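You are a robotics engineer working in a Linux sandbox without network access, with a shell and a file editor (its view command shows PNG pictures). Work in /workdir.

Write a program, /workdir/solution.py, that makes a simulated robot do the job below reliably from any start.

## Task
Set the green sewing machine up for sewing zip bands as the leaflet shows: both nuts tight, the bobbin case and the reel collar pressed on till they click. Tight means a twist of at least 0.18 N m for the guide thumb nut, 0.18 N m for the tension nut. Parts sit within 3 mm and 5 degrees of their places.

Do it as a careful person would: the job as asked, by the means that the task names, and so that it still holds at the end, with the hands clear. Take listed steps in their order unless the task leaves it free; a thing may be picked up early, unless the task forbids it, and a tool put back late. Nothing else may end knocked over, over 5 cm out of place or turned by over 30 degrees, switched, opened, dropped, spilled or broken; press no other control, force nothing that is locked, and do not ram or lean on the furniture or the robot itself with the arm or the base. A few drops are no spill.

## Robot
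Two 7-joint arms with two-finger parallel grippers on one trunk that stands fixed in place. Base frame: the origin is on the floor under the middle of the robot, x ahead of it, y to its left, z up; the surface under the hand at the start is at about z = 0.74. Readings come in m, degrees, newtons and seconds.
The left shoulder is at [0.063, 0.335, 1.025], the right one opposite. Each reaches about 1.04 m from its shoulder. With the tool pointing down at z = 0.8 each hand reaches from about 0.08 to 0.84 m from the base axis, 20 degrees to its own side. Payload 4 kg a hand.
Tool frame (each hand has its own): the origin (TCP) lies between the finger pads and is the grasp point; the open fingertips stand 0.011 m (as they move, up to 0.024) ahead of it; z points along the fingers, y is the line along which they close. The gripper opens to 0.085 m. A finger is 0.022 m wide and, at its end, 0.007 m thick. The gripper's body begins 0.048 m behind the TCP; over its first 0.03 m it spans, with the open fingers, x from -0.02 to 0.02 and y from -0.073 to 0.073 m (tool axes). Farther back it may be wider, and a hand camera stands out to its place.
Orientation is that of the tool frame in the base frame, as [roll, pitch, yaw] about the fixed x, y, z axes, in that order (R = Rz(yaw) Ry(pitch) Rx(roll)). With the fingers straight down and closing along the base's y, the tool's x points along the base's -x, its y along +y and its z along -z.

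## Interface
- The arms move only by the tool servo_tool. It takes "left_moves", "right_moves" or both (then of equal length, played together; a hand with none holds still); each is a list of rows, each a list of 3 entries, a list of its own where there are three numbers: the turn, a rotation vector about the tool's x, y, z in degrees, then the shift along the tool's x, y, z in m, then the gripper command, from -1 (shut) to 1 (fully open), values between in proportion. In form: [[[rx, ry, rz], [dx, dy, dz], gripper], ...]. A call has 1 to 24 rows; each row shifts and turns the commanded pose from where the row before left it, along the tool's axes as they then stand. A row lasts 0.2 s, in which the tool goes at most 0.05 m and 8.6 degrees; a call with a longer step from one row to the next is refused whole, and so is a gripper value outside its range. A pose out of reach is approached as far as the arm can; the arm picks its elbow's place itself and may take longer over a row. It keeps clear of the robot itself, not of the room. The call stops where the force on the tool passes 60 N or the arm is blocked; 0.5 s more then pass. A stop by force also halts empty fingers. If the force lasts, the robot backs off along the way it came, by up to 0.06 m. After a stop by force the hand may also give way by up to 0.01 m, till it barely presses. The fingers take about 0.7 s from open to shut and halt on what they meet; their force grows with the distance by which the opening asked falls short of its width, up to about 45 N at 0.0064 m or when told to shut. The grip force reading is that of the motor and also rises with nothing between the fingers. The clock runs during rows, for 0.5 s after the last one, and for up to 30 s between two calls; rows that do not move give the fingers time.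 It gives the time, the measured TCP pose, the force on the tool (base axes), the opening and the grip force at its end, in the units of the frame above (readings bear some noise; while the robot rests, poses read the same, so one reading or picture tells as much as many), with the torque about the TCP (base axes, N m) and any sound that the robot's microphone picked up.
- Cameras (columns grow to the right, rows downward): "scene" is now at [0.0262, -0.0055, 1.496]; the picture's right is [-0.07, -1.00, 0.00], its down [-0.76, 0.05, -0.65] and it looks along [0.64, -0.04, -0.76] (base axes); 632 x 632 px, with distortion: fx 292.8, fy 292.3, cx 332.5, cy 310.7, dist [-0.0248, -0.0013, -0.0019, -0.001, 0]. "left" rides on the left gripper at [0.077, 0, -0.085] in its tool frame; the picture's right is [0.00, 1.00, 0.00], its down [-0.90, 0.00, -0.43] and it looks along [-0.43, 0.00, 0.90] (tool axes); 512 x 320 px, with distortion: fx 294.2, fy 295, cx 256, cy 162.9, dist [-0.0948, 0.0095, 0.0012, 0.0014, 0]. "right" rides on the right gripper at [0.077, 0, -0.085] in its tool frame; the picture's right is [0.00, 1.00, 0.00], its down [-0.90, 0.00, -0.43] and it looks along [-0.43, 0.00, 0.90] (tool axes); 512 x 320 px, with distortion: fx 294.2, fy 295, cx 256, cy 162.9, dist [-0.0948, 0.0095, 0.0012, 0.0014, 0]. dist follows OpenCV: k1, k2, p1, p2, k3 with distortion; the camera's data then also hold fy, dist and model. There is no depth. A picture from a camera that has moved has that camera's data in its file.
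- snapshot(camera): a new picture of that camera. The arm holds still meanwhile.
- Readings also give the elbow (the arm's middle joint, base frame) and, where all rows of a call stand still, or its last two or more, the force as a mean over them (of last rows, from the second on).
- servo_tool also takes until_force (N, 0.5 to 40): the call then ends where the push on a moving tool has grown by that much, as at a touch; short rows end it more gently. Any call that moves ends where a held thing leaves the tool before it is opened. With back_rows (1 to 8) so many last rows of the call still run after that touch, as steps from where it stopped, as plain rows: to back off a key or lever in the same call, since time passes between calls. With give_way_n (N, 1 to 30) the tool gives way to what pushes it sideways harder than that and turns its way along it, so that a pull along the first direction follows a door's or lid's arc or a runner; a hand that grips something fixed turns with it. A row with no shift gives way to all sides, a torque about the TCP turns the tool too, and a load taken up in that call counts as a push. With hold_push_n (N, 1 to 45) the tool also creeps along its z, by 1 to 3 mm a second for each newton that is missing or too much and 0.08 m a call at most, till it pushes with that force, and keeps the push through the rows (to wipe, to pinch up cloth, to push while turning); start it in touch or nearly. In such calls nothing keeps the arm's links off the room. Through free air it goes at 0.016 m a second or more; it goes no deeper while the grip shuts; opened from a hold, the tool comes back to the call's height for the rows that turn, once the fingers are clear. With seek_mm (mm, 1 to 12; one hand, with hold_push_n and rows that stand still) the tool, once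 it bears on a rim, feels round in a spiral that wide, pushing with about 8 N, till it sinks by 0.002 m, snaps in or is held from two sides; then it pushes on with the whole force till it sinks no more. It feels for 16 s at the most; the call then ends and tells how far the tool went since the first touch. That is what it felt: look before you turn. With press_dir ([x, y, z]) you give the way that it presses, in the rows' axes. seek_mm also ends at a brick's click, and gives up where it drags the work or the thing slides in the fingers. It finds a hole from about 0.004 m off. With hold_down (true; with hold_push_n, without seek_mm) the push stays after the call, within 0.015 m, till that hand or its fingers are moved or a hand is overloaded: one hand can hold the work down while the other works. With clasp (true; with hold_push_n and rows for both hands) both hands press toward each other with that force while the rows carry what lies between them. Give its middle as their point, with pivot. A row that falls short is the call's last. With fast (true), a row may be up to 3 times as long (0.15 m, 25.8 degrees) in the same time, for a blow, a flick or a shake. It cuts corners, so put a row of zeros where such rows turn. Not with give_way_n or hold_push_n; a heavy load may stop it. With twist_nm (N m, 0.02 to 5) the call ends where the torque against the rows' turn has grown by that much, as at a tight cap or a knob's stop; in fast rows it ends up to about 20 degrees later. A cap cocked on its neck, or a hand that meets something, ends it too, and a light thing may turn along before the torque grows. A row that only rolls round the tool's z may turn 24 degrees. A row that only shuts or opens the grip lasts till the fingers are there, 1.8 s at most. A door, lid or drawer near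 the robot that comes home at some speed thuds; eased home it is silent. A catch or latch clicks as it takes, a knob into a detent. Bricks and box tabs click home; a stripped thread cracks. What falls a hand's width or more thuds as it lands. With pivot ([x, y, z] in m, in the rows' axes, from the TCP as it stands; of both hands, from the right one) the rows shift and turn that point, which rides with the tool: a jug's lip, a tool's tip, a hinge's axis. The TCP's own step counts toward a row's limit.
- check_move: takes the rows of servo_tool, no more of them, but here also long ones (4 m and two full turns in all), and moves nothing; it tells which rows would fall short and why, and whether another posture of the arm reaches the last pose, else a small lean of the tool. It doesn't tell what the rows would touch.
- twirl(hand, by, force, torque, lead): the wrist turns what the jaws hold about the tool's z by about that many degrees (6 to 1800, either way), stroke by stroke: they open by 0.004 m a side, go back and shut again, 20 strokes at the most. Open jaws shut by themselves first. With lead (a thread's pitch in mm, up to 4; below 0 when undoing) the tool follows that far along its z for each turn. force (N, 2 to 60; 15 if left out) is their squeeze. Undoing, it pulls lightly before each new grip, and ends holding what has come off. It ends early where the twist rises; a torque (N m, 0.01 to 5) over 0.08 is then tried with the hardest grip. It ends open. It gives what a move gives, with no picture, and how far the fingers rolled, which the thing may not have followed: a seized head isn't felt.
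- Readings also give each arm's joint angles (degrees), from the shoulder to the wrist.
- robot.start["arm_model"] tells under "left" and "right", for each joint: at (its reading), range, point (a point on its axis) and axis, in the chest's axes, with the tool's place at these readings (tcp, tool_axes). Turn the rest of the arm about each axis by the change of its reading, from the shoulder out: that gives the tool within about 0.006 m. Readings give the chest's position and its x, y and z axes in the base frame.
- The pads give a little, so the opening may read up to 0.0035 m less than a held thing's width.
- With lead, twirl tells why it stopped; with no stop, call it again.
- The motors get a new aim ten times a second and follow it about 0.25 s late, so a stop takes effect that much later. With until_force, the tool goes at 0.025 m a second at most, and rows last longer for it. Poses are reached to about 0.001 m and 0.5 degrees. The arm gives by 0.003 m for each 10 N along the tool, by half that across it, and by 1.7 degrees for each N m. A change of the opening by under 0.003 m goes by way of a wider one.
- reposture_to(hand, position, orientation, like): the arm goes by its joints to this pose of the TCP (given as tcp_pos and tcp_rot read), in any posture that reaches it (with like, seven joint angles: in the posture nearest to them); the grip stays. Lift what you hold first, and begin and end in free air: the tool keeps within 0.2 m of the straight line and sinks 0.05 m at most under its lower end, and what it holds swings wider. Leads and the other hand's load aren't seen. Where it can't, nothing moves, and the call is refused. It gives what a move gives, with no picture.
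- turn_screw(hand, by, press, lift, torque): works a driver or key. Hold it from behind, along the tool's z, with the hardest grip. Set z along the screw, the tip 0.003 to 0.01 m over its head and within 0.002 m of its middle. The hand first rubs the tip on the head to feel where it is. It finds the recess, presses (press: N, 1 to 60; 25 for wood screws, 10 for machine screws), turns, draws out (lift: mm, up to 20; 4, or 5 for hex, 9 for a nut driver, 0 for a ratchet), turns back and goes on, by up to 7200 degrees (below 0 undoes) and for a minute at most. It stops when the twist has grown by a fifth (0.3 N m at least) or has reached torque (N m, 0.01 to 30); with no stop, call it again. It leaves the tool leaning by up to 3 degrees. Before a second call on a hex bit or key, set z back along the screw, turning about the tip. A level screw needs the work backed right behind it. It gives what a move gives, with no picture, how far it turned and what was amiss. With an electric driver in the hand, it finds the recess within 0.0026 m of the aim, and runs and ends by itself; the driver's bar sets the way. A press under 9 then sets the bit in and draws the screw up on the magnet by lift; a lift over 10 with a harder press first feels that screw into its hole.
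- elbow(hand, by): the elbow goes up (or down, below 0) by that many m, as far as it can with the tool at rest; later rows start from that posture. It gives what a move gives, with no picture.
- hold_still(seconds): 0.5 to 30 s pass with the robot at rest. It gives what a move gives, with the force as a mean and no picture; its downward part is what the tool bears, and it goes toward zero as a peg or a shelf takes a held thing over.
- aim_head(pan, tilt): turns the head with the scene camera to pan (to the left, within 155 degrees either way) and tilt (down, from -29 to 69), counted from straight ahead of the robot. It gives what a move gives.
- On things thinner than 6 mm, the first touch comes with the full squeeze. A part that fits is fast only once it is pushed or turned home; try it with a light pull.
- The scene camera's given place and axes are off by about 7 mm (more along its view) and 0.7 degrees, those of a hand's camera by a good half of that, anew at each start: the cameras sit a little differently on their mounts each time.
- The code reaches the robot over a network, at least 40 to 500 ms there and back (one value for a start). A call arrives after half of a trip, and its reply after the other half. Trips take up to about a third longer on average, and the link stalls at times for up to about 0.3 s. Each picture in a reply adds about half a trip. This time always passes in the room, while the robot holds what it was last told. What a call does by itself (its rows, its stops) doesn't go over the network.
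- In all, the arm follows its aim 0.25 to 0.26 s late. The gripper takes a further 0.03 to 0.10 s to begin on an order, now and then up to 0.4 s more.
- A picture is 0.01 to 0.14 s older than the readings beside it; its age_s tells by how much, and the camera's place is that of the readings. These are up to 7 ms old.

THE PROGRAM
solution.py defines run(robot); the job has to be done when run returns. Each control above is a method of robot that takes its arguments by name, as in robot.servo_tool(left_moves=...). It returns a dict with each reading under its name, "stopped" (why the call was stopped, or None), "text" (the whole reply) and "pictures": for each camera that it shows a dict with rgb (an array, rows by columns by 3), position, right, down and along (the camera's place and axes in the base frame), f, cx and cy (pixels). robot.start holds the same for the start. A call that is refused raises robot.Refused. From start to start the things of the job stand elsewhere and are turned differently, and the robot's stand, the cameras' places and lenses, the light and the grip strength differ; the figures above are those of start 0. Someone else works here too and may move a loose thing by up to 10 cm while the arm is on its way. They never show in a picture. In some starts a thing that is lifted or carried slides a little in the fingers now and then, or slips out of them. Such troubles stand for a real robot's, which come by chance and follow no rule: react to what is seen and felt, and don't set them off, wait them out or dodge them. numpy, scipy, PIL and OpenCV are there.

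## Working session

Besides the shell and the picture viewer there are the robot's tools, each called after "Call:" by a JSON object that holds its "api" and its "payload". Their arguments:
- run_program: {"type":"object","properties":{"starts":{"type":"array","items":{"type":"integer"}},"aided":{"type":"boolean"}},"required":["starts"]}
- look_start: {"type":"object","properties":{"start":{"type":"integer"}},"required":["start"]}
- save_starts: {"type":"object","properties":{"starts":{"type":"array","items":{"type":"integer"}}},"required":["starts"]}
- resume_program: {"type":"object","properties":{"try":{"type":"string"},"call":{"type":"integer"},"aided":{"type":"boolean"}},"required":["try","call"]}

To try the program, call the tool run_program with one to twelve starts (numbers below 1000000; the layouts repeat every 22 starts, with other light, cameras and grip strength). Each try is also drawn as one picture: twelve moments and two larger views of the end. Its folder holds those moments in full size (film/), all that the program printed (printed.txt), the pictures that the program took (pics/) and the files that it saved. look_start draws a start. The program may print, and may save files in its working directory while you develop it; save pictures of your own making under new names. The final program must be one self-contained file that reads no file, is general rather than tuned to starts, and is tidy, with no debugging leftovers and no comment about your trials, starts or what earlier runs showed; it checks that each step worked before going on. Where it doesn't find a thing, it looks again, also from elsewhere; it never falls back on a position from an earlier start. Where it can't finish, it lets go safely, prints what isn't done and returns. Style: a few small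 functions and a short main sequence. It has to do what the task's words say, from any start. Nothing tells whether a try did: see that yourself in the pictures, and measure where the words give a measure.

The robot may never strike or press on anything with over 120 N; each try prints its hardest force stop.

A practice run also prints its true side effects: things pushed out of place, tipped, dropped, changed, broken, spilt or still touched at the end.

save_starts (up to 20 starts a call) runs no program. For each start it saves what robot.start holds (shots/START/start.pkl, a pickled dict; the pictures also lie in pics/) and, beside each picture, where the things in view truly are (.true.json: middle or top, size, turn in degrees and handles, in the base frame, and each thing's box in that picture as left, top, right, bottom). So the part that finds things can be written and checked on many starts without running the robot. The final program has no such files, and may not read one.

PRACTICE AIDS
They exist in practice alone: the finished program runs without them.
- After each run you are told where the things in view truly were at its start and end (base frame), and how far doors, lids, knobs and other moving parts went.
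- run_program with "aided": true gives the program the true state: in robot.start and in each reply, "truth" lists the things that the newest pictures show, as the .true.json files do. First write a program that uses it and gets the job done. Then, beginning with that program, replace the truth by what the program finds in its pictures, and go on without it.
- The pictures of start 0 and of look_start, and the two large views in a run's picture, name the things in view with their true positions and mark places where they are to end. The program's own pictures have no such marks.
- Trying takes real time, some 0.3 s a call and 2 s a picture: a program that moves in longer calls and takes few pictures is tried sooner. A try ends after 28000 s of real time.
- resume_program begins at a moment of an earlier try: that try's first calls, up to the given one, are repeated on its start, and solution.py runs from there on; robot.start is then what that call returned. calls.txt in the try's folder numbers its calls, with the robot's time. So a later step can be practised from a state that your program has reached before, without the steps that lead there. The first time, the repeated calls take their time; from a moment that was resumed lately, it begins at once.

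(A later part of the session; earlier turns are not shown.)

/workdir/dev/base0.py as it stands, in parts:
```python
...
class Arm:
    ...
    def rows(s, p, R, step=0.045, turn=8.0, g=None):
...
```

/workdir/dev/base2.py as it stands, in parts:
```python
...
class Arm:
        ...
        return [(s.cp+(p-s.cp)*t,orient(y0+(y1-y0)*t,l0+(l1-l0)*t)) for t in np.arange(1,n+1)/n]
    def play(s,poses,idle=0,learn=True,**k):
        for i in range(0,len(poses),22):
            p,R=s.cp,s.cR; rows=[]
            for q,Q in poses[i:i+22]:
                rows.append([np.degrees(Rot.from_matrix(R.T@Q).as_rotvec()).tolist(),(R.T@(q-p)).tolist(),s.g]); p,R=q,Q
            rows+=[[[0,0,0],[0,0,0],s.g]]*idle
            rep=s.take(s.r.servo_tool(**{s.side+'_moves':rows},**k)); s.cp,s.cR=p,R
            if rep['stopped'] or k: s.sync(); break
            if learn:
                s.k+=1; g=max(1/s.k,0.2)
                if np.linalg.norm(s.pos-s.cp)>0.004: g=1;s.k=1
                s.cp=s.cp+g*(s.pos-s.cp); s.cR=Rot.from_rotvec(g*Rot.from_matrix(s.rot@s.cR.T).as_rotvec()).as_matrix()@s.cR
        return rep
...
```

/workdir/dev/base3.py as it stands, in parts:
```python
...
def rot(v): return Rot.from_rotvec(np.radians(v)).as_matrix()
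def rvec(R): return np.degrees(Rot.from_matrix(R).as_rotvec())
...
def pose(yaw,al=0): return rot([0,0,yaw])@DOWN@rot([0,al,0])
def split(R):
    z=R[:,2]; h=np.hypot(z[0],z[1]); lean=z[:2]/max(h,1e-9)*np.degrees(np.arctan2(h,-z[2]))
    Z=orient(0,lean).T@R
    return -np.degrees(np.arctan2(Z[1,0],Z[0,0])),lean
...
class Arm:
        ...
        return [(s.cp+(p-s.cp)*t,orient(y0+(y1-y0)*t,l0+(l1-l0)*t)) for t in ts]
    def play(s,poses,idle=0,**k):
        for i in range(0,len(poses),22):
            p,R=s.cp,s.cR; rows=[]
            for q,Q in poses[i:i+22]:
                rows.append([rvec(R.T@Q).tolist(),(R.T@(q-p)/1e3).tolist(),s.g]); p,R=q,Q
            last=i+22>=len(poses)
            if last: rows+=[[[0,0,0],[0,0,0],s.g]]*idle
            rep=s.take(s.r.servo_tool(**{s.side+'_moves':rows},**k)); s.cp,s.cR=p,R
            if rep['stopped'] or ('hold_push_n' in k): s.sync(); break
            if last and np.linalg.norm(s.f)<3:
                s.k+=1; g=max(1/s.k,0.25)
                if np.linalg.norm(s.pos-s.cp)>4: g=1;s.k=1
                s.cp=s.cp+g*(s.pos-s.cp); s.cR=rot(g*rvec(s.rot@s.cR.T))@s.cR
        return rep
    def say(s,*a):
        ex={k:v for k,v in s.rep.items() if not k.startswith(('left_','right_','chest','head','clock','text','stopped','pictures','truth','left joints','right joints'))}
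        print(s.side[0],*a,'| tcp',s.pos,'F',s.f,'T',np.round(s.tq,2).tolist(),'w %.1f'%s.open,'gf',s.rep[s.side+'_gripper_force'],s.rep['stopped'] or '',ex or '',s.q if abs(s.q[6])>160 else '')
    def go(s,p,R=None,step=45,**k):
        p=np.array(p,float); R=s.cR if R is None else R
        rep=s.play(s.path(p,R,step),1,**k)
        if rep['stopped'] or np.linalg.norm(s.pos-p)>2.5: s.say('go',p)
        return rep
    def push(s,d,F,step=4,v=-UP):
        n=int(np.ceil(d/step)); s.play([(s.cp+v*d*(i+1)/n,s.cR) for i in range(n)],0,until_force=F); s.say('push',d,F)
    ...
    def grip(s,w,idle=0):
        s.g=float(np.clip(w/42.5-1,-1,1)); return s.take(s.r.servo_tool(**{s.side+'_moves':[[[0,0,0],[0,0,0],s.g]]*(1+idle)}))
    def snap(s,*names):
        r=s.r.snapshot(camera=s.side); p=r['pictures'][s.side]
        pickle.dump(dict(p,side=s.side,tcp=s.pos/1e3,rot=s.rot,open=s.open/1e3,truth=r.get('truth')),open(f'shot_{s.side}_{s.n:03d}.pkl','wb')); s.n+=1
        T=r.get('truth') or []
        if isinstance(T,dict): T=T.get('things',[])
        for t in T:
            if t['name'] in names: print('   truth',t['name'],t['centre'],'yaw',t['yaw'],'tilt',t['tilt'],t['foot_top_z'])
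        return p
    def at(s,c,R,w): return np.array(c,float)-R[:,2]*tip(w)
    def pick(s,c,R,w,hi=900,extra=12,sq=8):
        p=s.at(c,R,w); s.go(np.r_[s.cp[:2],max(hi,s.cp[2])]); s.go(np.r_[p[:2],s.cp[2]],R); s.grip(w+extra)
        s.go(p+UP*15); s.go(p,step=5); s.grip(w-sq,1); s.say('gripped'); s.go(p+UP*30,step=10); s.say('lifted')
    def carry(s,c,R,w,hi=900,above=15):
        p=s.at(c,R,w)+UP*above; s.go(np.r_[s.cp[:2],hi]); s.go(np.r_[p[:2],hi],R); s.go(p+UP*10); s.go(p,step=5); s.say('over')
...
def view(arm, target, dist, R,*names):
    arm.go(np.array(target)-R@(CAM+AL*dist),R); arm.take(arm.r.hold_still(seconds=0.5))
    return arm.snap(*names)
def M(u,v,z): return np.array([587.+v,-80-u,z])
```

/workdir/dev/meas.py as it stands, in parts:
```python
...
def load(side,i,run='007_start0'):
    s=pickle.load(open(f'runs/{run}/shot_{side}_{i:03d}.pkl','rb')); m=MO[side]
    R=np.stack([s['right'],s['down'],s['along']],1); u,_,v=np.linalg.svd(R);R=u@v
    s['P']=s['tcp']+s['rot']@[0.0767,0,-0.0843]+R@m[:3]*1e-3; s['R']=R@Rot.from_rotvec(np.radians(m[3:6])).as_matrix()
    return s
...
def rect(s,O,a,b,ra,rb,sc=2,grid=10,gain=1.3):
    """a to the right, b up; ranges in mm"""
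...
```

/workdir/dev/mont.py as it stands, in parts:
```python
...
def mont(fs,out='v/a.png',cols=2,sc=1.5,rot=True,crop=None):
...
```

```bash
cd /workdir; grep -v "^\(left\|right\|chest\|head\)" runs/013_start0/printed.txt | cut -c1-220 | head -16
```

```text
clock: 41.8
heard: snap
stopped in row 6 (left hand): the force on the tool changed by as much as was asked; the commanded pose now lies on the row's line, as far along as the tool got
l pull 0 | tcp [592.   52.9 786.8] F [ 2.9  0.5 -3.8] T [-0.04, -0.01, 0.01] w 32.8 gf 44.3   
l pull 1 | tcp [591.4  52.4 790.1] F [-0.1 -0.1 -0.4] T [-0.03, -0.02, -0.04] w 32.8 gf 44.0  {'heard': 'pop'} 
l pull 2 | tcp [591.4  52.3 791. ] F [0.3 0.1 0.2] T [-0.04, -0.02, 0.01] w 32.8 gf 44.5   
l pull 3 | tcp [591.3  52.2 792.8] F [ 0.2 -0.2 -0.1] T [0.02, 0.03, 0.01] w 32.8 gf 43.6   
l pull 4 | tcp [591.4  53.3 794.6] F [0.  0.  0.9] T [0.0, -0.01, 0.01] w 32.8 gf 43.7   
l pull 5 | tcp [591.5  53.2 795.1] F [0.5 0.4 0.2] T [0.01, -0.01, -0.01] w 32.8 gf 43.9   
l pull 6 | tcp [591.1  52.5 796.9] F [-0.8  0.2 -0.4] T [-0.02, -0.01, -0.02] w 32.8 gf 43.9   
l pull 7 | tcp [592.3  53.3 798.7] F [0.4 0.1 0.3] T [0.04, 0.01, 0.01] w 32.8 gf 43.7   
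   truth bobbin case [0.592, 0.049, 0.777] yaw 76.0 tilt 0 [0.77, 0.783]
l push 0 | tcp [591.3  52.3 797.8] F [ 0.   0.8 -0.6] T [0.0, -0.03, 0.0] w 32.8 gf 43.6   
l push 1 | tcp [591.5  53.4 795.9] F [0.6 0.  0.2] T [0.04, -0.02, 0.02] w 32.8 gf 44.3   
l push 2 | tcp [591.5  54.2 793.6] F [ 0.  -1.1  0.1] T [0.04, 0.03, 0.0] w 32.8 gf 43.5   
l push 3 | tcp [591.7  53.2 792.6] F [-0.4  0.1  0.3] T [-0.01, -0.02, 0.04] w 32.8 gf 43.7   
```

```bash
cd /workdir
python -c "
from dev.meas import *
a=np.radians(-148);A=[np.cos(a),np.sin(a),0];B=[-np.sin(a),np.cos(a),0]
ims=[]
for i in (9,6):
  s=load('right',i)
  ims.append(np.hstack([rect(s,[.826,-.108,z],A,B,(-65,65),(-35,35),sc=6,gain=2) for z in (.743,.754)]))
s=load('left',7,'012_start0')
a=np.radians(-84);A=[np.cos(a),np.sin(a),0];B=[-np.sin(a),np.cos(a),0]
ims.append(np.hstack([rect(s,[.629,.423,z],A,B,(-65,65),(-40,40),sc=6,gain=1.5) for z in (.743,.755)]))
cv2.imwrite('v/a.png',np.vstack(ims))"
```

```text
(no output)
```

View /workdir/v/a.png

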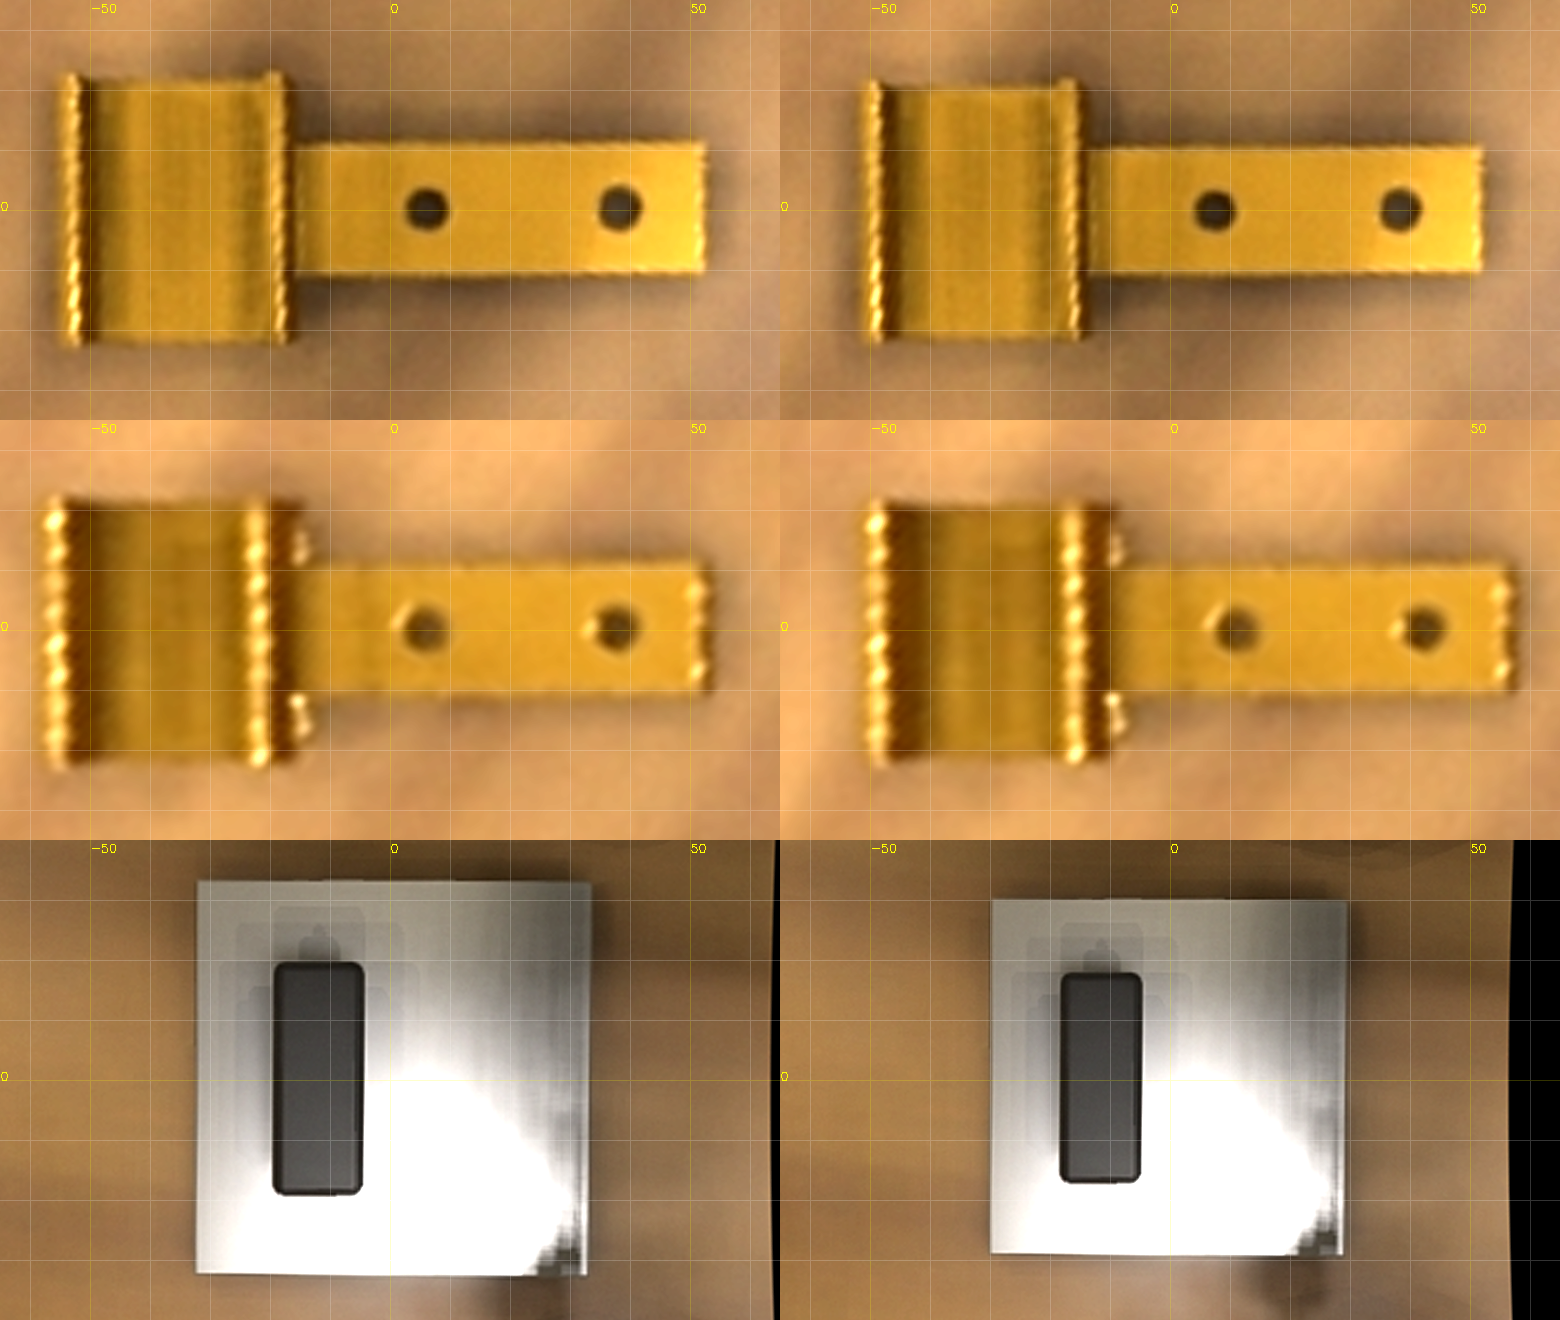

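```bash
cd /workdir
cat dev/base3.py > solution.py; cat >> solution.py <<'EOF'
def find(arm,n):
    p=arm.snap(n); r=pickle.load(open(f'shot_{arm.side}_{arm.n-1:03d}.pkl','rb'))['truth']
    if isinstance(r,dict): r=r['things']
    t=[t for t in r if t['name']==n][0]; return np.array(t['centre'])*1e3,t['yaw']
def run(robot):
    L,A=Arm(robot,'left'),Arm(robot,'right')
    L.go(L.cp+UP*100); L.go([350,450,1100],pose(90))
    n='zip guide'
    A.go([700,-250,1050],pose(212,32))
    c=np.array([826,-108,747.3])+rot([0,0,-148])@[-18,0,0]
    A.go(A.at(c,A.cR,44)*[1,1,0]+[0,0,1020])
    A.pick(c,pose(212,32),44,hi=1020); A.snap(n)
    A.go(A.cp+UP*200); A.go([650,-330,1000]); A.go([420,-300,1000],pose(240,32)); 
    A.carry([420,-250,747.3],pose(240,32),44,hi=900,above=6); A.push(15,3,step=2); A.grip(56); A.go(A.cp+UP*60); A.grip(85)
    view(A,[410,-265,745],130,pose(240,24),n)
    view(A,[410,-265,745],120,pose(150,-25),n)
    view(A,[410,-265,745],120,pose(325,-20),n)
    c,yaw=find(A,n); c=c+rot([0,0,yaw])@[-33,0,-0.5]
    A.pick(c,pose(yaw+90,-25),38,hi=860); A.snap(n)
    A.go(A.cp+UP*50); A.go([440,-20,850],pose(0,-25))
    A.carry(M(-67,-60,796+6.5),pose(0,-25),38,hi=850,above=4); A.snap(n)
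    A.push(30,3,step=2); A.snap(n)
    A.grip(48); A.go(A.cp-A.cR[:,2]*50); A.snap(n)
    n='guide thumb nut'
    A.go([420,-100,880],pose(330,0)); A.go([420,-290,880],pose(90,0)); A.grip(85)
    view(A,[527,-290,760],130,pose(80,0),n)
    A.pick([527,-290,752],pose(90,0),26,hi=860,extra=10); A.snap(n)
    A.go([440,-290,840]); A.go([440,-84,840],pose(80,0))
    A.go(A.at(M(4,-70,796+2+3),A.cR,26)); A.snap(n)
    A.go(A.cp+[10,0,0],step=2,until_force=3); A.say('over'); A.snap(n)
    A.push(20,3,step=2); A.snap(n)
EOF
```

```text
(no output)
```

Call:
{"api": "resume_program", "payload": {"try": "012_start0", "call": 87, "aided": true}}

```text
start 0: the program ran to its end; ended at 298 s after 78 calls; force stops 0; side effects: zm guide nut is still touched; picture: runs/014_start0/film.png
truly, at the start (base frame, m): large bobbin middle [0.466, 0.312, 0.761], turned -93.0 degrees; bay cover plate middle [0.629, 0.423, 0.747], turned -84.0 degrees; zip guide middle [0.826, -0.108, 0.747], turned -148.0 degrees; tension disc middle [0.512, -0.429, 0.759], turned -104.0 degrees; tension disc middle [0.496, -0.495, 0.759], turned -104.0 degrees; tension spring middle [0.524, 0.368, 0.749], turned 91.0 degrees; cone dish middle [0.647, -0.468, 0.761], turned -104.0 degrees; small thread cone middle [0.791, -0.473, 0.791], turned 84.0 degrees; zip reel middle [0.73, 0.063, 0.755], turned -177.0 degrees; bobbin case middle [0.472, 0.14, 0.746], turned -14.0 degrees; guide thumb nut middle [0.527, -0.29, 0.758], turned 103.0 degrees; tension nut middle [0.453, 0.086, 0.748], turned 75.0 degrees; reel collar middle [0.546, 0.22, 0.754], turned -20.0 degrees
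truly, at the end (base frame, m): bay cover plate middle [0.592, 0.048, 0.78], turned -90.0 degrees; zip guide middle [0.527, -0.045, 0.783], turned -91.0 degrees; tension disc middle [0.512, -0.429, 0.759], turned -104.0 degrees; tension spring middle [0.524, 0.368, 0.749], turned 91.0 degrees; cone dish middle [0.647, -0.468, 0.761], turned -104.0 degrees; zip reel middle [0.73, 0.063, 0.755], turned -177.0 degrees; bobbin case middle [0.592, 0.048, 0.765], turned 75.0 degrees; guide thumb nut middle [0.511, -0.083, 0.806], turned 94.0 degrees; tension nut middle [0.453, 0.086, 0.748], turned 75.0 degrees; reel collar middle [0.546, 0.22, 0.754], turned -20.0 degrees; parts block middle [0.534, 0.275, 0.748], turned -93.0 degrees; parts block middle [0.572, -0.48, 0.748], turned -104.0 degrees; scrap tray middle [0.567, 0.57, 0.752], turned -90.0 degrees
120.0 tilt 0 [0.74, 0.754]
   truth zip guide [0.411, -0.265, 0.747] yaw -120.0 tilt 0 [0.74, 0.754]
   truth zip guide [0.411, -0.265, 0.747] yaw -120.0 tilt 0 [0.74, 0.754]
r gripped | tcp [ 419.7 -232.1  769.8] F [-0.2 -0.9 11.3] T [0.11, 0.08, -0.01] w 35.9 gf 35.1   
r lifted | tcp [ 418.7 -231.5  796.6] F [-0.2  0.3 -0.8] T [0.0, -0.04, 0.0] w 35.9 gf 34.3   
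   truth zip guide [0.412, -0.267, 0.774] yaw -120.0 tilt 0 [0.766, 0.781]
r over | tcp [518.3 -12.6 827.2] F [-0.4 -1.2 -0.9] T [0.06, 0.05, -0.01] w 35.9 gf 35.0   
   truth zip guide [0.53, -0.047, 0.804] yaw -90.0 tilt 0 [0.797, 0.811]
r push 30 3 | tcp [517.5 -12.2 824.7] F [-0.3 -0.3  0.2] T [-0.12, -0.01, 0.02] w 35.9 gf 35.0 stopped in row 4 (right hand): the force on the tool changed by as much as was asked; the commanded pose now lies on the row's line, as far along as the tool got  
   truth zip guide [0.529, -0.046, 0.802] yaw -90.0 tilt 0 [0.795, 0.809]
   truth zip guide [0.527, -0.045, 0.783] yaw -91.0 tilt 0 [0.776, 0.79]
   truth guide thumb nut [0.527, -0.29, 0.758] yaw 103.0 tilt 0 [0.75, 0.766]
r gripped | tcp [ 527.7 -290.9  775.6] F [0.3 0.  0. ] T [-0.01, 0.02, -0.01] w 25.3 gf 43.7   
r lifted | tcp [ 527.2 -289.7  806. ] F [ 0.7 -1.1 -0.1] T [0.02, 0.0, -0.01] w 25.3 gf 44.1   
   truth guide thumb nut [0.527, -0.289, 0.788] yaw 104.0 tilt 1 [0.78, 0.796]
r go [517.  -84.  824.7] | tcp [510.7 -83.7 823.6] F [-12.6  -1.5   3.1] T [0.11, -1.06, -0.09] w 25.3 gf 44.3   
   truth guide thumb nut [0.511, -0.083, 0.806] yaw 94.0 tilt 2 [0.797, 0.814]
r go [527.  -84.  824.7] | tcp [510.4 -83.5 823.9] F [-3.3 -0.8  2.4] T [0.03, -0.45, -0.02] w 25.3 gf 44.0 stopped in row 2 (right hand): the force on the tool changed by as much as was asked; the commanded pose now lies on the row's line, as far along as the tool got  
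r over | tcp [510.4 -83.5 823.9] F [-3.3 -0.8  2.4] T [0.03, -0.45, -0.02] w 25.3 gf 44.0 stopped in row 2 (right hand): the force on the tool changed by as much as was asked; the commanded pose now lies on the row's line, as far along as the tool got  
   truth guide thumb nut [0.511, -0.083, 0.806] yaw 94.0 tilt 2 [0.798, 0.815]
r push 20 3 | tcp [510.3 -83.5 823.9] F [-2.2 -0.7  0.4] T [-0.01, -0.15, -0.02] w 25.3 gf 44.2 stopped in row 1 (right hand): the force on the tool changed by as much as was asked; the commanded pose now lies on the row's line, as far along as the tool got  
   truth guide thumb nut [0.511, -0.083, 0.806] yaw 94.0 tilt 1 [0.798, 0.815]
```

```bash
cd /workdir; head -8 runs/014_start0/printed.txt | cut -c1-200; python -c "
from dev.mont import *
fs=sorted(glob.glob('runs/014_start0/pics/*_right.png'))
print(len(fs))
mont(fs[:12],'v/a.png',cols=4,sc=1.2,crop=(86,30,426,320))"; ls runs/014_start0/film
```

```text
r gripped | tcp [ 832.4 -104.5  766.3] F [0.  1.2 1.4] T [0.03, -0.05, -0.03] w 43.9 gf 43.8   
r lifted | tcp [ 831.5 -104.   796.5] F [ 0.  -1.1 -0.6] T [0.02, 0.01, -0.02] w 43.9 gf 44.4   
   truth zip guide [0.826, -0.108, 0.777] yaw -148.0 tilt 0 [0.77, 0.784]
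r over | tcp [ 415.5 -259.8  772.1] F [ 0.1  0.2 -0.8] T [0.02, -0.03, 0.0] w 43.9 gf 43.1   
r push 15 3 | tcp [ 414.5 -259.5  766.3] F [ 0.2  0.4 -0.1] T [0.03, -0.04, 0.01] w 43.9 gf 44.5 stopped in row 6 (right hand): the force on the tool changed by as much as was asked; the commanded pos
   truth zip guide [0.411, -0.265, 0.747] yaw -120.0 tilt 0 [0.74, 0.754]
   truth zip guide [0.411, -0.265, 0.747] yaw -120.0 tilt 0 [0.74, 0.754]
   truth zip guide [0.411, -0.265, 0.747] yaw -120.0 tilt 0 [0.74, 0.754]
14
00_53s.png
01_65s.png
02_83s.png
03_95s.png
04_115s.png
05_129s.png
06_155s.png
07_175s.png
08_207s.png
09_234s.png
10_277s.png
11_298s.png
```

View /workdir/v/a.png

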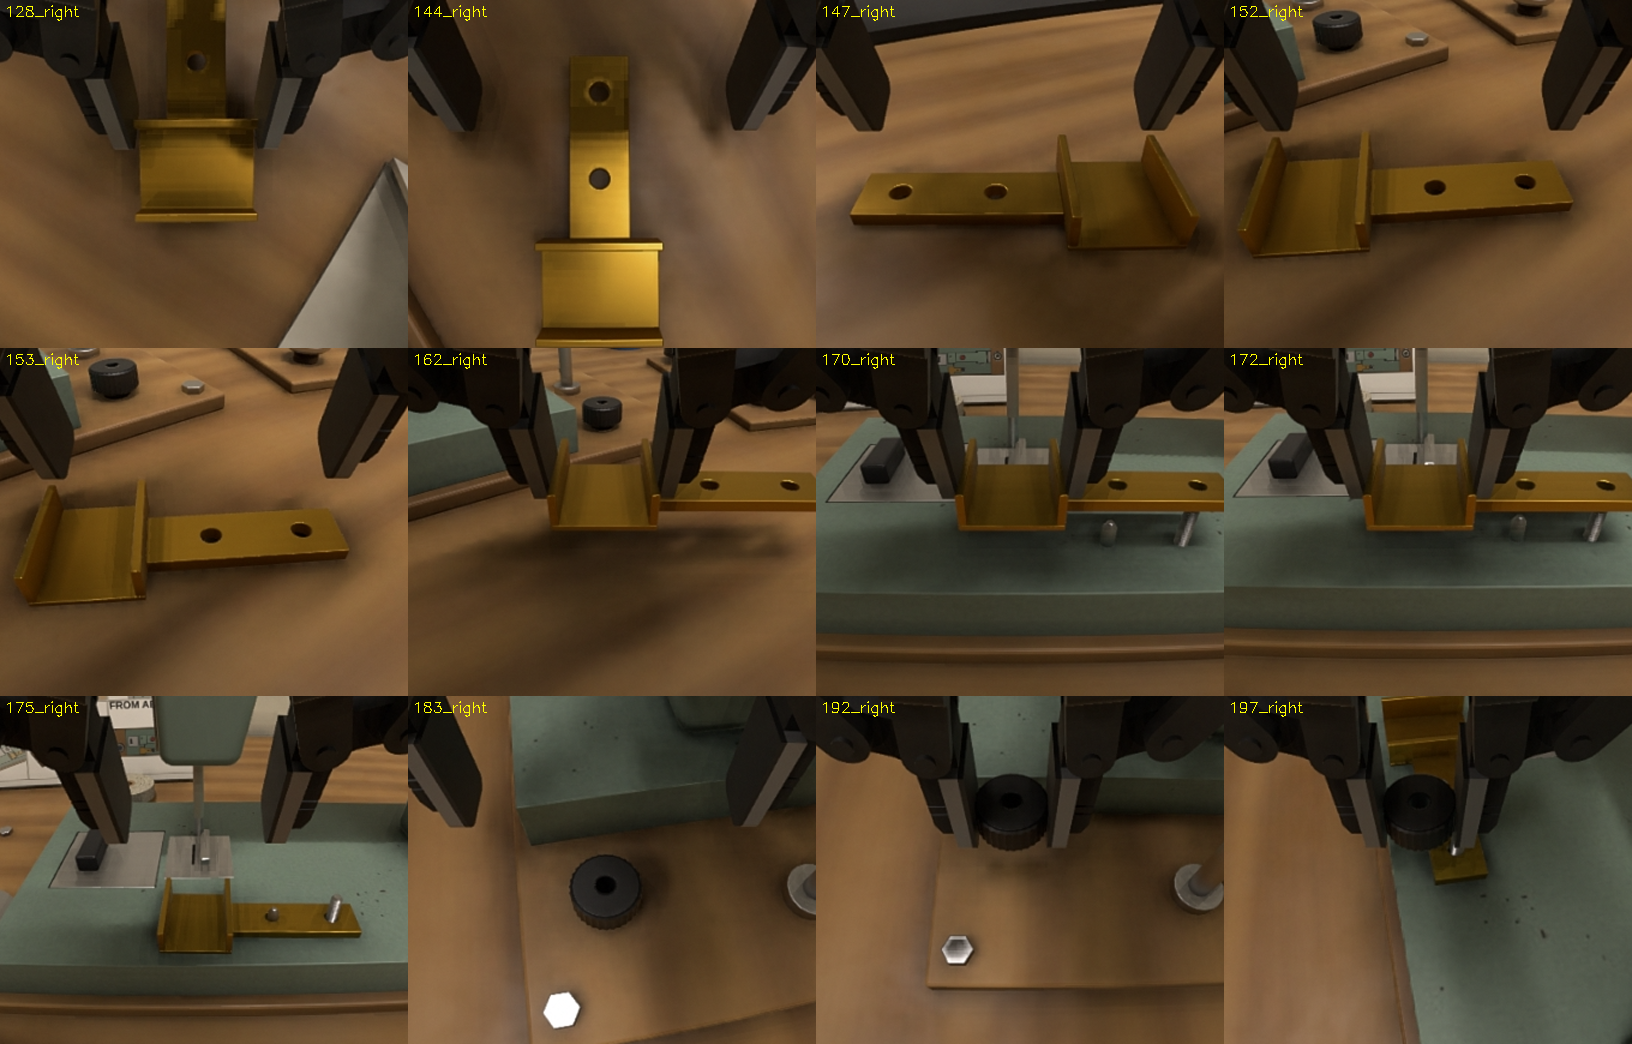

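View /workdir/runs/014_start0/film.png

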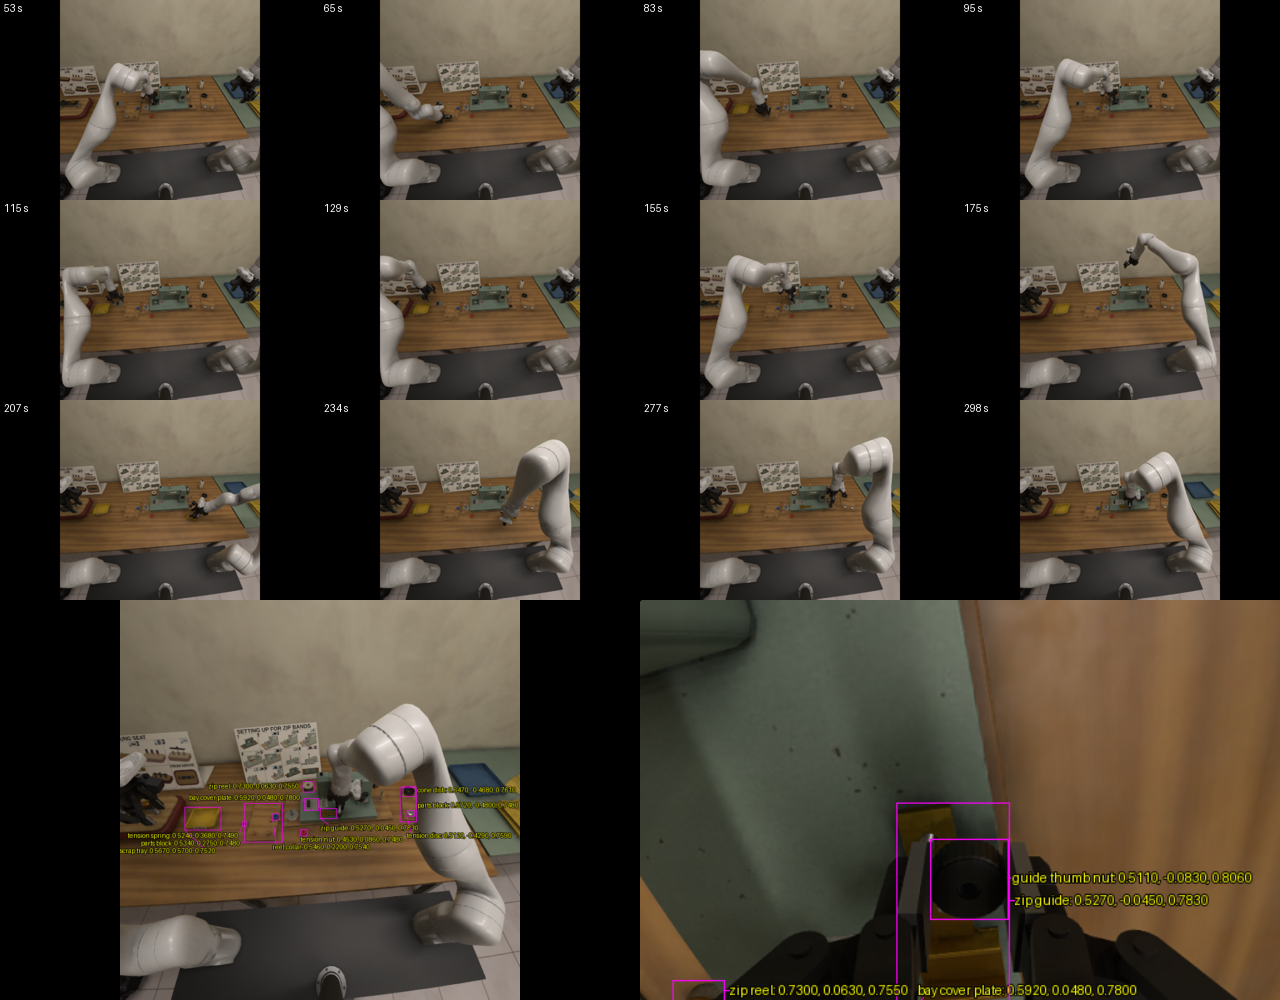

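```bash
cd /workdir
tail -32 runs/014_start0/calls.txt | tr '\n' ';'
```

```text
134 249.4 s servo_tool;135 251.2 s servo_tool;136 253.4 s servo_tool;137 253.5 s snapshot;138 255.0 s servo_tool;139 255.1 s snapshot;140 256.2 s servo_tool;141 258.2 s servo_tool;142 258.3 s snapshot;143 261.4 s servo_tool;144 266.4 s servo_tool;145 269.8 s servo_tool;146 271.0 s servo_tool;147 273.4 s servo_tool;148 274.5 s hold_still;149 274.6 s snapshot;150 276.6 s servo_tool;151 278.7 s servo_tool;152 279.9 s servo_tool;153 281.9 s servo_tool;154 284.3 s servo_tool;155 286.2 s servo_tool;156 288.6 s servo_tool;157 288.8 s snapshot;158 291.0 s servo_tool;159 293.6 s servo_tool;160 295.6 s servo_tool;161 295.7 s snapshot;162 296.8 s servo_tool;163 296.9 s snapshot;164 297.8 s servo_tool;165 297.9 s snapshot;
```

```bash
cd /workdir; cat dev/base3.py > solution.py; cat >> solution.py <<'EOF'
def row(A,p,R,q,Q,g): return [rvec(R.T@Q).tolist(),(R.T@(q-p)/1e3).tolist(),g]
def swing(A,c,deg,dz=0,**k):
    n=int(np.ceil(abs(deg)/8)); P=[]
    for i in range(1,n+1):
        T=rot([0,0,deg*i/n]); P.append((c+T@(A.cp-c)+UP*dz*i/n,T@A.cR))
    cp,cR=P[-1]; rep=A.play(P,2,**k)
    if not rep['stopped']: A.cp,A.cR=cp,cR
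    return rep
def run(robot):
    L,A=Arm(robot,'left'),Arm(robot,'right')
    n='guide thumb nut'
    A.pick([527,-290,754],pose(90,-12),26,hi=860,extra=10); A.snap(n)
    A.go([440,-290,860]); A.go([420,-120,860],pose(0,-12))
    A.carry(M(4,-60,796+4),pose(0,-12),26,hi=850,above=4); A.snap(n)
    A.push(20,3,step=2); A.snap(n)
    c=M(4,-60,0)
    A.go(A.cp-UP*2); A.say('down2')
    for i in range(10):
        swing(A,c,-50,twist_nm=0.25); A.say('turned',i)
        A.grip(33); A.snap(n)
        swing(A,c,50); A.grip(18,1)
        A.say('regrip')
EOF
```

```text
(no output)
```

Call:
{"api": "resume_program", "payload": {"try": "014_start0", "call": 148, "aided": true}}

```text
start 0: the program ran to its end; ended at 392 s after 69 calls; force stops 0; side effects: zm guide nut is still touched; picture: runs/015_start0/film.png
truly, at the start (base frame, m): large bobbin middle [0.466, 0.312, 0.761], turned -93.0 degrees; bay cover plate middle [0.629, 0.423, 0.747], turned -84.0 degrees; zip guide middle [0.826, -0.108, 0.747], turned -148.0 degrees; tension disc middle [0.512, -0.429, 0.759], turned -104.0 degrees; tension disc middle [0.496, -0.495, 0.759], turned -104.0 degrees; tension spring middle [0.524, 0.368, 0.749], turned 91.0 degrees; cone dish middle [0.647, -0.468, 0.761], turned -104.0 degrees; small thread cone middle [0.791, -0.473, 0.791], turned 84.0 degrees; zip reel middle [0.73, 0.063, 0.755], turned -177.0 degrees; bobbin case middle [0.472, 0.14, 0.746], turned -14.0 degrees; guide thumb nut middle [0.527, -0.29, 0.758], turned 103.0 degrees; tension nut middle [0.453, 0.086, 0.748], turned 75.0 degrees; reel collar middle [0.546, 0.22, 0.754], turned -20.0 degrees
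truly, at the end (base frame, m): bay cover plate middle [0.592, 0.048, 0.78], turned -90.0 degrees; zip guide middle [0.528, -0.046, 0.783], turned -90.0 degrees; tension disc middle [0.512, -0.429, 0.759], turned -104.0 degrees; tension disc middle [0.496, -0.495, 0.759], turned -104.0 degrees; tension spring middle [0.524, 0.368, 0.749], turned 91.0 degrees; cone dish middle [0.647, -0.468, 0.761], turned -104.0 degrees; small thread cone middle [0.791, -0.473, 0.791], turned 84.0 degrees; zip reel middle [0.73, 0.063, 0.755], turned -177.0 degrees; guide thumb nut middle [0.527, -0.084, 0.794], turned -125.0 degrees; tension nut middle [0.453, 0.086, 0.748], turned 75.0 degrees; reel collar middle [0.546, 0.22, 0.754], turned -20.0 degrees; parts block middle [0.534, 0.275, 0.748], turned -93.0 degrees; parts block middle [0.572, -0.48, 0.748], turned -104.0 degrees; scrap tray middle [0.567, 0.57, 0.752], turned -90.0 degrees
522.2 -83.8 811.7] F [ 0.3 -0.3  0.7] T [0.05, -0.01, 0.03] w 26.1 gf 44.2   
r turned 1 | tcp [523.7 -80.3 811.2] F [ 0.9  2.7 -0.2] T [0.18, -0.13, 0.01] w 25.8 gf 43.4   
   truth guide thumb nut [0.527, -0.084, 0.795] yaw -86.0 tilt 0 [0.787, 0.803]
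r regrip | tcp [521.8 -83.8 812.1] F [0.  0.5 2.4] T [0.01, -0.01, 0.02] w 26.0 gf 43.6   
r turned 2 | tcp [523.5 -79.9 812.2] F [ 0.8  1.  -0.5] T [0.04, -0.04, -0.02] w 26.0 gf 43.6   
   truth guide thumb nut [0.527, -0.084, 0.795] yaw -136.0 tilt 0 [0.787, 0.803]
r regrip | tcp [520.3 -83.8 812.7] F [ 0.7 -0.3  0.1] T [-0.02, -0.01, -0.03] w 24.9 gf 43.7   
r turned 3 | tcp [522.6 -78.4 812.3] F [ 1.9  2.7 -0.1] T [-0.03, 0.03, 0.02] w 24.9 gf 43.7   
   truth guide thumb nut [0.527, -0.084, 0.794] yaw 174.0 tilt 0 [0.786, 0.802]
r regrip | tcp [520.9 -83.6 812.6] F [ 0.7 -1.8  0.8] T [-0.18, 0.0, -0.01] w 25.7 gf 43.9   
r turned 4 | tcp [523.2 -79.  812.3] F [ 1.2 -0.9  0.3] T [0.02, -0.15, 0.03] w 25.7 gf 43.4   
   truth guide thumb nut [0.527, -0.084, 0.794] yaw 124.0 tilt 0 [0.786, 0.802]
r regrip | tcp [519.8 -83.9 812.6] F [-0.3 -0.2  0.5] T [-0.01, 0.01, 0.0] w 25.9 gf 44.3   
r turned 5 | tcp [522.3 -78.4 812.2] F [2.6 1.9 0.8] T [-0.01, 0.0, 0.05] w 25.9 gf 43.8   
   truth guide thumb nut [0.527, -0.084, 0.794] yaw 74.0 tilt 0 [0.786, 0.802]
r regrip | tcp [519.6 -83.7 811.9] F [-0.1 -3.   0.7] T [-0.02, -0.05, 0.01] w 25.2 gf 43.7   
r turned 6 | tcp [522.2 -78.3 811.7] F [ 2.4  1.7 -0.1] T [-0.03, 0.03, 0.01] w 25.2 gf 43.6   
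   truth guide thumb nut [0.527, -0.084, 0.794] yaw 24.0 tilt 0 [0.786, 0.802]
r regrip | tcp [518.8 -83.7 812.1] F [-0.2 -1.8  0.8] T [0.02, 0.0, -0.01] w 25.7 gf 43.5   
r turned 7 | tcp [521.5 -77.4 811.8] F [2.6 1.4 0.1] T [0.02, -0.01, 0.02] w 25.7 gf 43.9   
   truth guide thumb nut [0.527, -0.084, 0.794] yaw -26.0 tilt 0 [0.786, 0.802]
r regrip | tcp [518.1 -83.8 811.7] F [-1.3 -3.1 -0.2] T [-0.01, 0.03, -0.02] w 26.1 gf 43.5   
r turned 8 | tcp [520.9 -76.9 811.8] F [ 1.7  3.2 -0.2] T [0.18, -0.05, 0.03] w 26.1 gf 43.5   
   truth guide thumb nut [0.527, -0.084, 0.794] yaw -75.0 tilt 0 [0.786, 0.802]
r regrip | tcp [518.  -83.7 812.2] F [-0.3 -3.1  1. ] T [-0.15, 0.02, -0.03] w 25.3 gf 43.5   
r turned 9 | tcp [521.2 -76.9 812.1] F [ 4.4  3.7 -0.4] T [-0.1, 0.08, 0.04] w 25.3 gf 44.5   
   truth guide thumb nut [0.527, -0.084, 0.794] yaw -125.0 tilt 0 [0.786, 0.802]
r regrip | tcp [517.9 -83.6 812.1] F [-0.4 -2.4  1.3] T [0.02, -0.01, 0.0] w 25.7 gf 44.3
```

```bash
cd /workdir; cut -c1-210 runs/015_start0/printed.txt
```

```text
r gripped | tcp [ 527.3 -294.5  777.4] F [-0.6  0.3  0.8] T [0.01, 0.02, -0.01] w 25.3 gf 44.0   
r lifted | tcp [ 526.8 -294.7  808.1] F [ 0.9 -0.1  0.6] T [-0.03, 0.02, -0.02] w 25.3 gf 43.4   
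   truth guide thumb nut [0.527, -0.291, 0.789] yaw 104.0 tilt 1 [0.78, 0.797]
r over | tcp [522.3 -84.3 827.5] F [-0.1  0.8  0.5] T [-0.02, -0.03, -0.02] w 25.3 gf 43.7   
   truth guide thumb nut [0.526, -0.084, 0.808] yaw 14.0 tilt 1 [0.8, 0.816]
r push 20 3 | tcp [522.4 -84.1 814.3] F [0.6 0.4 1.5] T [0.09, -0.01, 0.01] w 25.3 gf 43.3 stopped in row 9 (right hand): the force on the tool changed by as much as was asked; the commanded pose now lies on th
   truth guide thumb nut [0.527, -0.084, 0.795] yaw 14.0 tilt 0 [0.787, 0.803]
r down2 | tcp [522.4 -84.1 814.3] F [1.1 1.3 3.8] T [0.29, 0.06, -0.02] w 25.3 gf 43.8   
r turned 0 | tcp [524.1 -80.4 813.8] F [0.8 0.8 0.5] T [0.12, -0.09, 0.03] w 25.3 gf 43.8   
   truth guide thumb nut [0.527, -0.084, 0.795] yaw -35.0 tilt 0 [0.787, 0.803]
r regrip | tcp [522.2 -83.8 811.7] F [ 0.3 -0.3  0.7] T [0.05, -0.01, 0.03] w 26.1 gf 44.2   
r turned 1 | tcp [523.7 -80.3 811.2] F [ 0.9  2.7 -0.2] T [0.18, -0.13, 0.01] w 25.8 gf 43.4   
   truth guide thumb nut [0.527, -0.084, 0.795] yaw -86.0 tilt 0 [0.787, 0.803]
r regrip | tcp [521.8 -83.8 812.1] F [0.  0.5 2.4] T [0.01, -0.01, 0.02] w 26.0 gf 43.6   
r turned 2 | tcp [523.5 -79.9 812.2] F [ 0.8  1.  -0.5] T [0.04, -0.04, -0.02] w 26.0 gf 43.6   
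   truth guide thumb nut [0.527, -0.084, 0.795] yaw -136.0 tilt 0 [0.787, 0.803]
r regrip | tcp [520.3 -83.8 812.7] F [ 0.7 -0.3  0.1] T [-0.02, -0.01, -0.03] w 24.9 gf 43.7   
r turned 3 | tcp [522.6 -78.4 812.3] F [ 1.9  2.7 -0.1] T [-0.03, 0.03, 0.02] w 24.9 gf 43.7   
   truth guide thumb nut [0.527, -0.084, 0.794] yaw 174.0 tilt 0 [0.786, 0.802]
r regrip | tcp [520.9 -83.6 812.6] F [ 0.7 -1.8  0.8] T [-0.18, 0.0, -0.01] w 25.7 gf 43.9   
r turned 4 | tcp [523.2 -79.  812.3] F [ 1.2 -0.9  0.3] T [0.02, -0.15, 0.03] w 25.7 gf 43.4   
   truth guide thumb nut [0.527, -0.084, 0.794] yaw 124.0 tilt 0 [0.786, 0.802]
r regrip | tcp [519.8 -83.9 812.6] F [-0.3 -0.2  0.5] T [-0.01, 0.01, 0.0] w 25.9 gf 44.3   
r turned 5 | tcp [522.3 -78.4 812.2] F [2.6 1.9 0.8] T [-0.01, 0.0, 0.05] w 25.9 gf 43.8   
   truth guide thumb nut [0.527, -0.084, 0.794] yaw 74.0 tilt 0 [0.786, 0.802]
r regrip | tcp [519.6 -83.7 811.9] F [-0.1 -3.   0.7] T [-0.02, -0.05, 0.01] w 25.2 gf 43.7   
r turned 6 | tcp [522.2 -78.3 811.7] F [ 2.4  1.7 -0.1] T [-0.03, 0.03, 0.01] w 25.2 gf 43.6   
   truth guide thumb nut [0.527, -0.084, 0.794] yaw 24.0 tilt 0 [0.786, 0.802]
r regrip | tcp [518.8 -83.7 812.1] F [-0.2 -1.8  0.8] T [0.02, 0.0, -0.01] w 25.7 gf 43.5   
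r turned 7 | tcp [521.5 -77.4 811.8] F [2.6 1.4 0.1] T [0.02, -0.01, 0.02] w 25.7 gf 43.9   
   truth guide thumb nut [0.527, -0.084, 0.794] yaw -26.0 tilt 0 [0.786, 0.802]
r regrip | tcp [518.1 -83.8 811.7] F [-1.3 -3.1 -0.2] T [-0.01, 0.03, -0.02] w 26.1 gf 43.5   
r turned 8 | tcp [520.9 -76.9 811.8] F [ 1.7  3.2 -0.2] T [0.18, -0.05, 0.03] w 26.1 gf 43.5   
   truth guide thumb nut [0.527, -0.084, 0.794] yaw -75.0 tilt 0 [0.786, 0.802]
r regrip | tcp [518.  -83.7 812.2] F [-0.3 -3.1  1. ] T [-0.15, 0.02, -0.03] w 25.3 gf 43.5   
r turned 9 | tcp [521.2 -76.9 812.1] F [ 4.4  3.7 -0.4] T [-0.1, 0.08, 0.04] w 25.3 gf 44.5   
   truth guide thumb nut [0.527, -0.084, 0.794] yaw -125.0 tilt 0 [0.786, 0.802]
r regrip | tcp [517.9 -83.6 812.1] F [-0.4 -2.4  1.3] T [0.02, -0.01, 0.0] w 25.7 gf 44.3   
```

```bash
cd /workdir
python - <<'EOF'
s=open('dev/base3.py').read()
s=s.replace("rows.append([rvec(R.T@Q).tolist(),(R.T@(q-p)/1e3).tolist(),s.g]); p,R=q,Q",
"a,d=rvec(R.T@Q).round(1),(R.T@(q-p)).round(1); rows.append([a.tolist(),(d/1e3).round(4).tolist(),s.g]); p,R=p+R@d,R@rot(a)")
s=s.replace("def play(s,poses,idle=0,**k)","def play(s,poses,idle=0,learn=True,**k)").replace("if last and np.linalg","if learn and last and np.linalg")
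s+='''
def swing(A,c,deg,dz=0,**k):
    n=int(np.ceil(abs(deg)/8)); P=[]
    for i in range(1,n+1):
        T=rot([0,0,deg*i/n]); P.append((c+T@(A.cp-c)+UP*dz*i/n,T@A.cR))
    return A.play(P,3,learn=False,**k)
'''
open('dev/base3.py','w').write(s)
EOF
cat dev/base3.py > solution.py; cat >> solution.py <<'EOF'
def run(robot):
    L,A=Arm(robot,'left'),Arm(robot,'right')
    n='guide thumb nut'
    c=M(4,-60,0); A.grip(33); A.go(A.at(M(4,-60,786+5),pose(0,-12),26),pose(0,-12)); A.grip(18,1)
    for i in range(60):
        r=swing(A,c,-52,dz=-0.1,twist_nm=0.12)
        if i%4==0 or r['stopped']: A.say('turned',i)
        if r['stopped']: break
        A.grip(33)
        if i%4==0: A.snap(n)
        swing(A,c,52); A.grip(18,1)
    print(A.rep['text'][-500:]); print(split(A.rot))
    A.snap(n); A.grip(33); A.go(A.cp,pose(0,-12)); A.grip(18,1)
    for i in range(17):
        swing(A,c,-3); A.say('tight',i,round(split(A.rot)[0],1))
        if i%3==0: A.snap(n)
EOF
```

```text
(no output)
```

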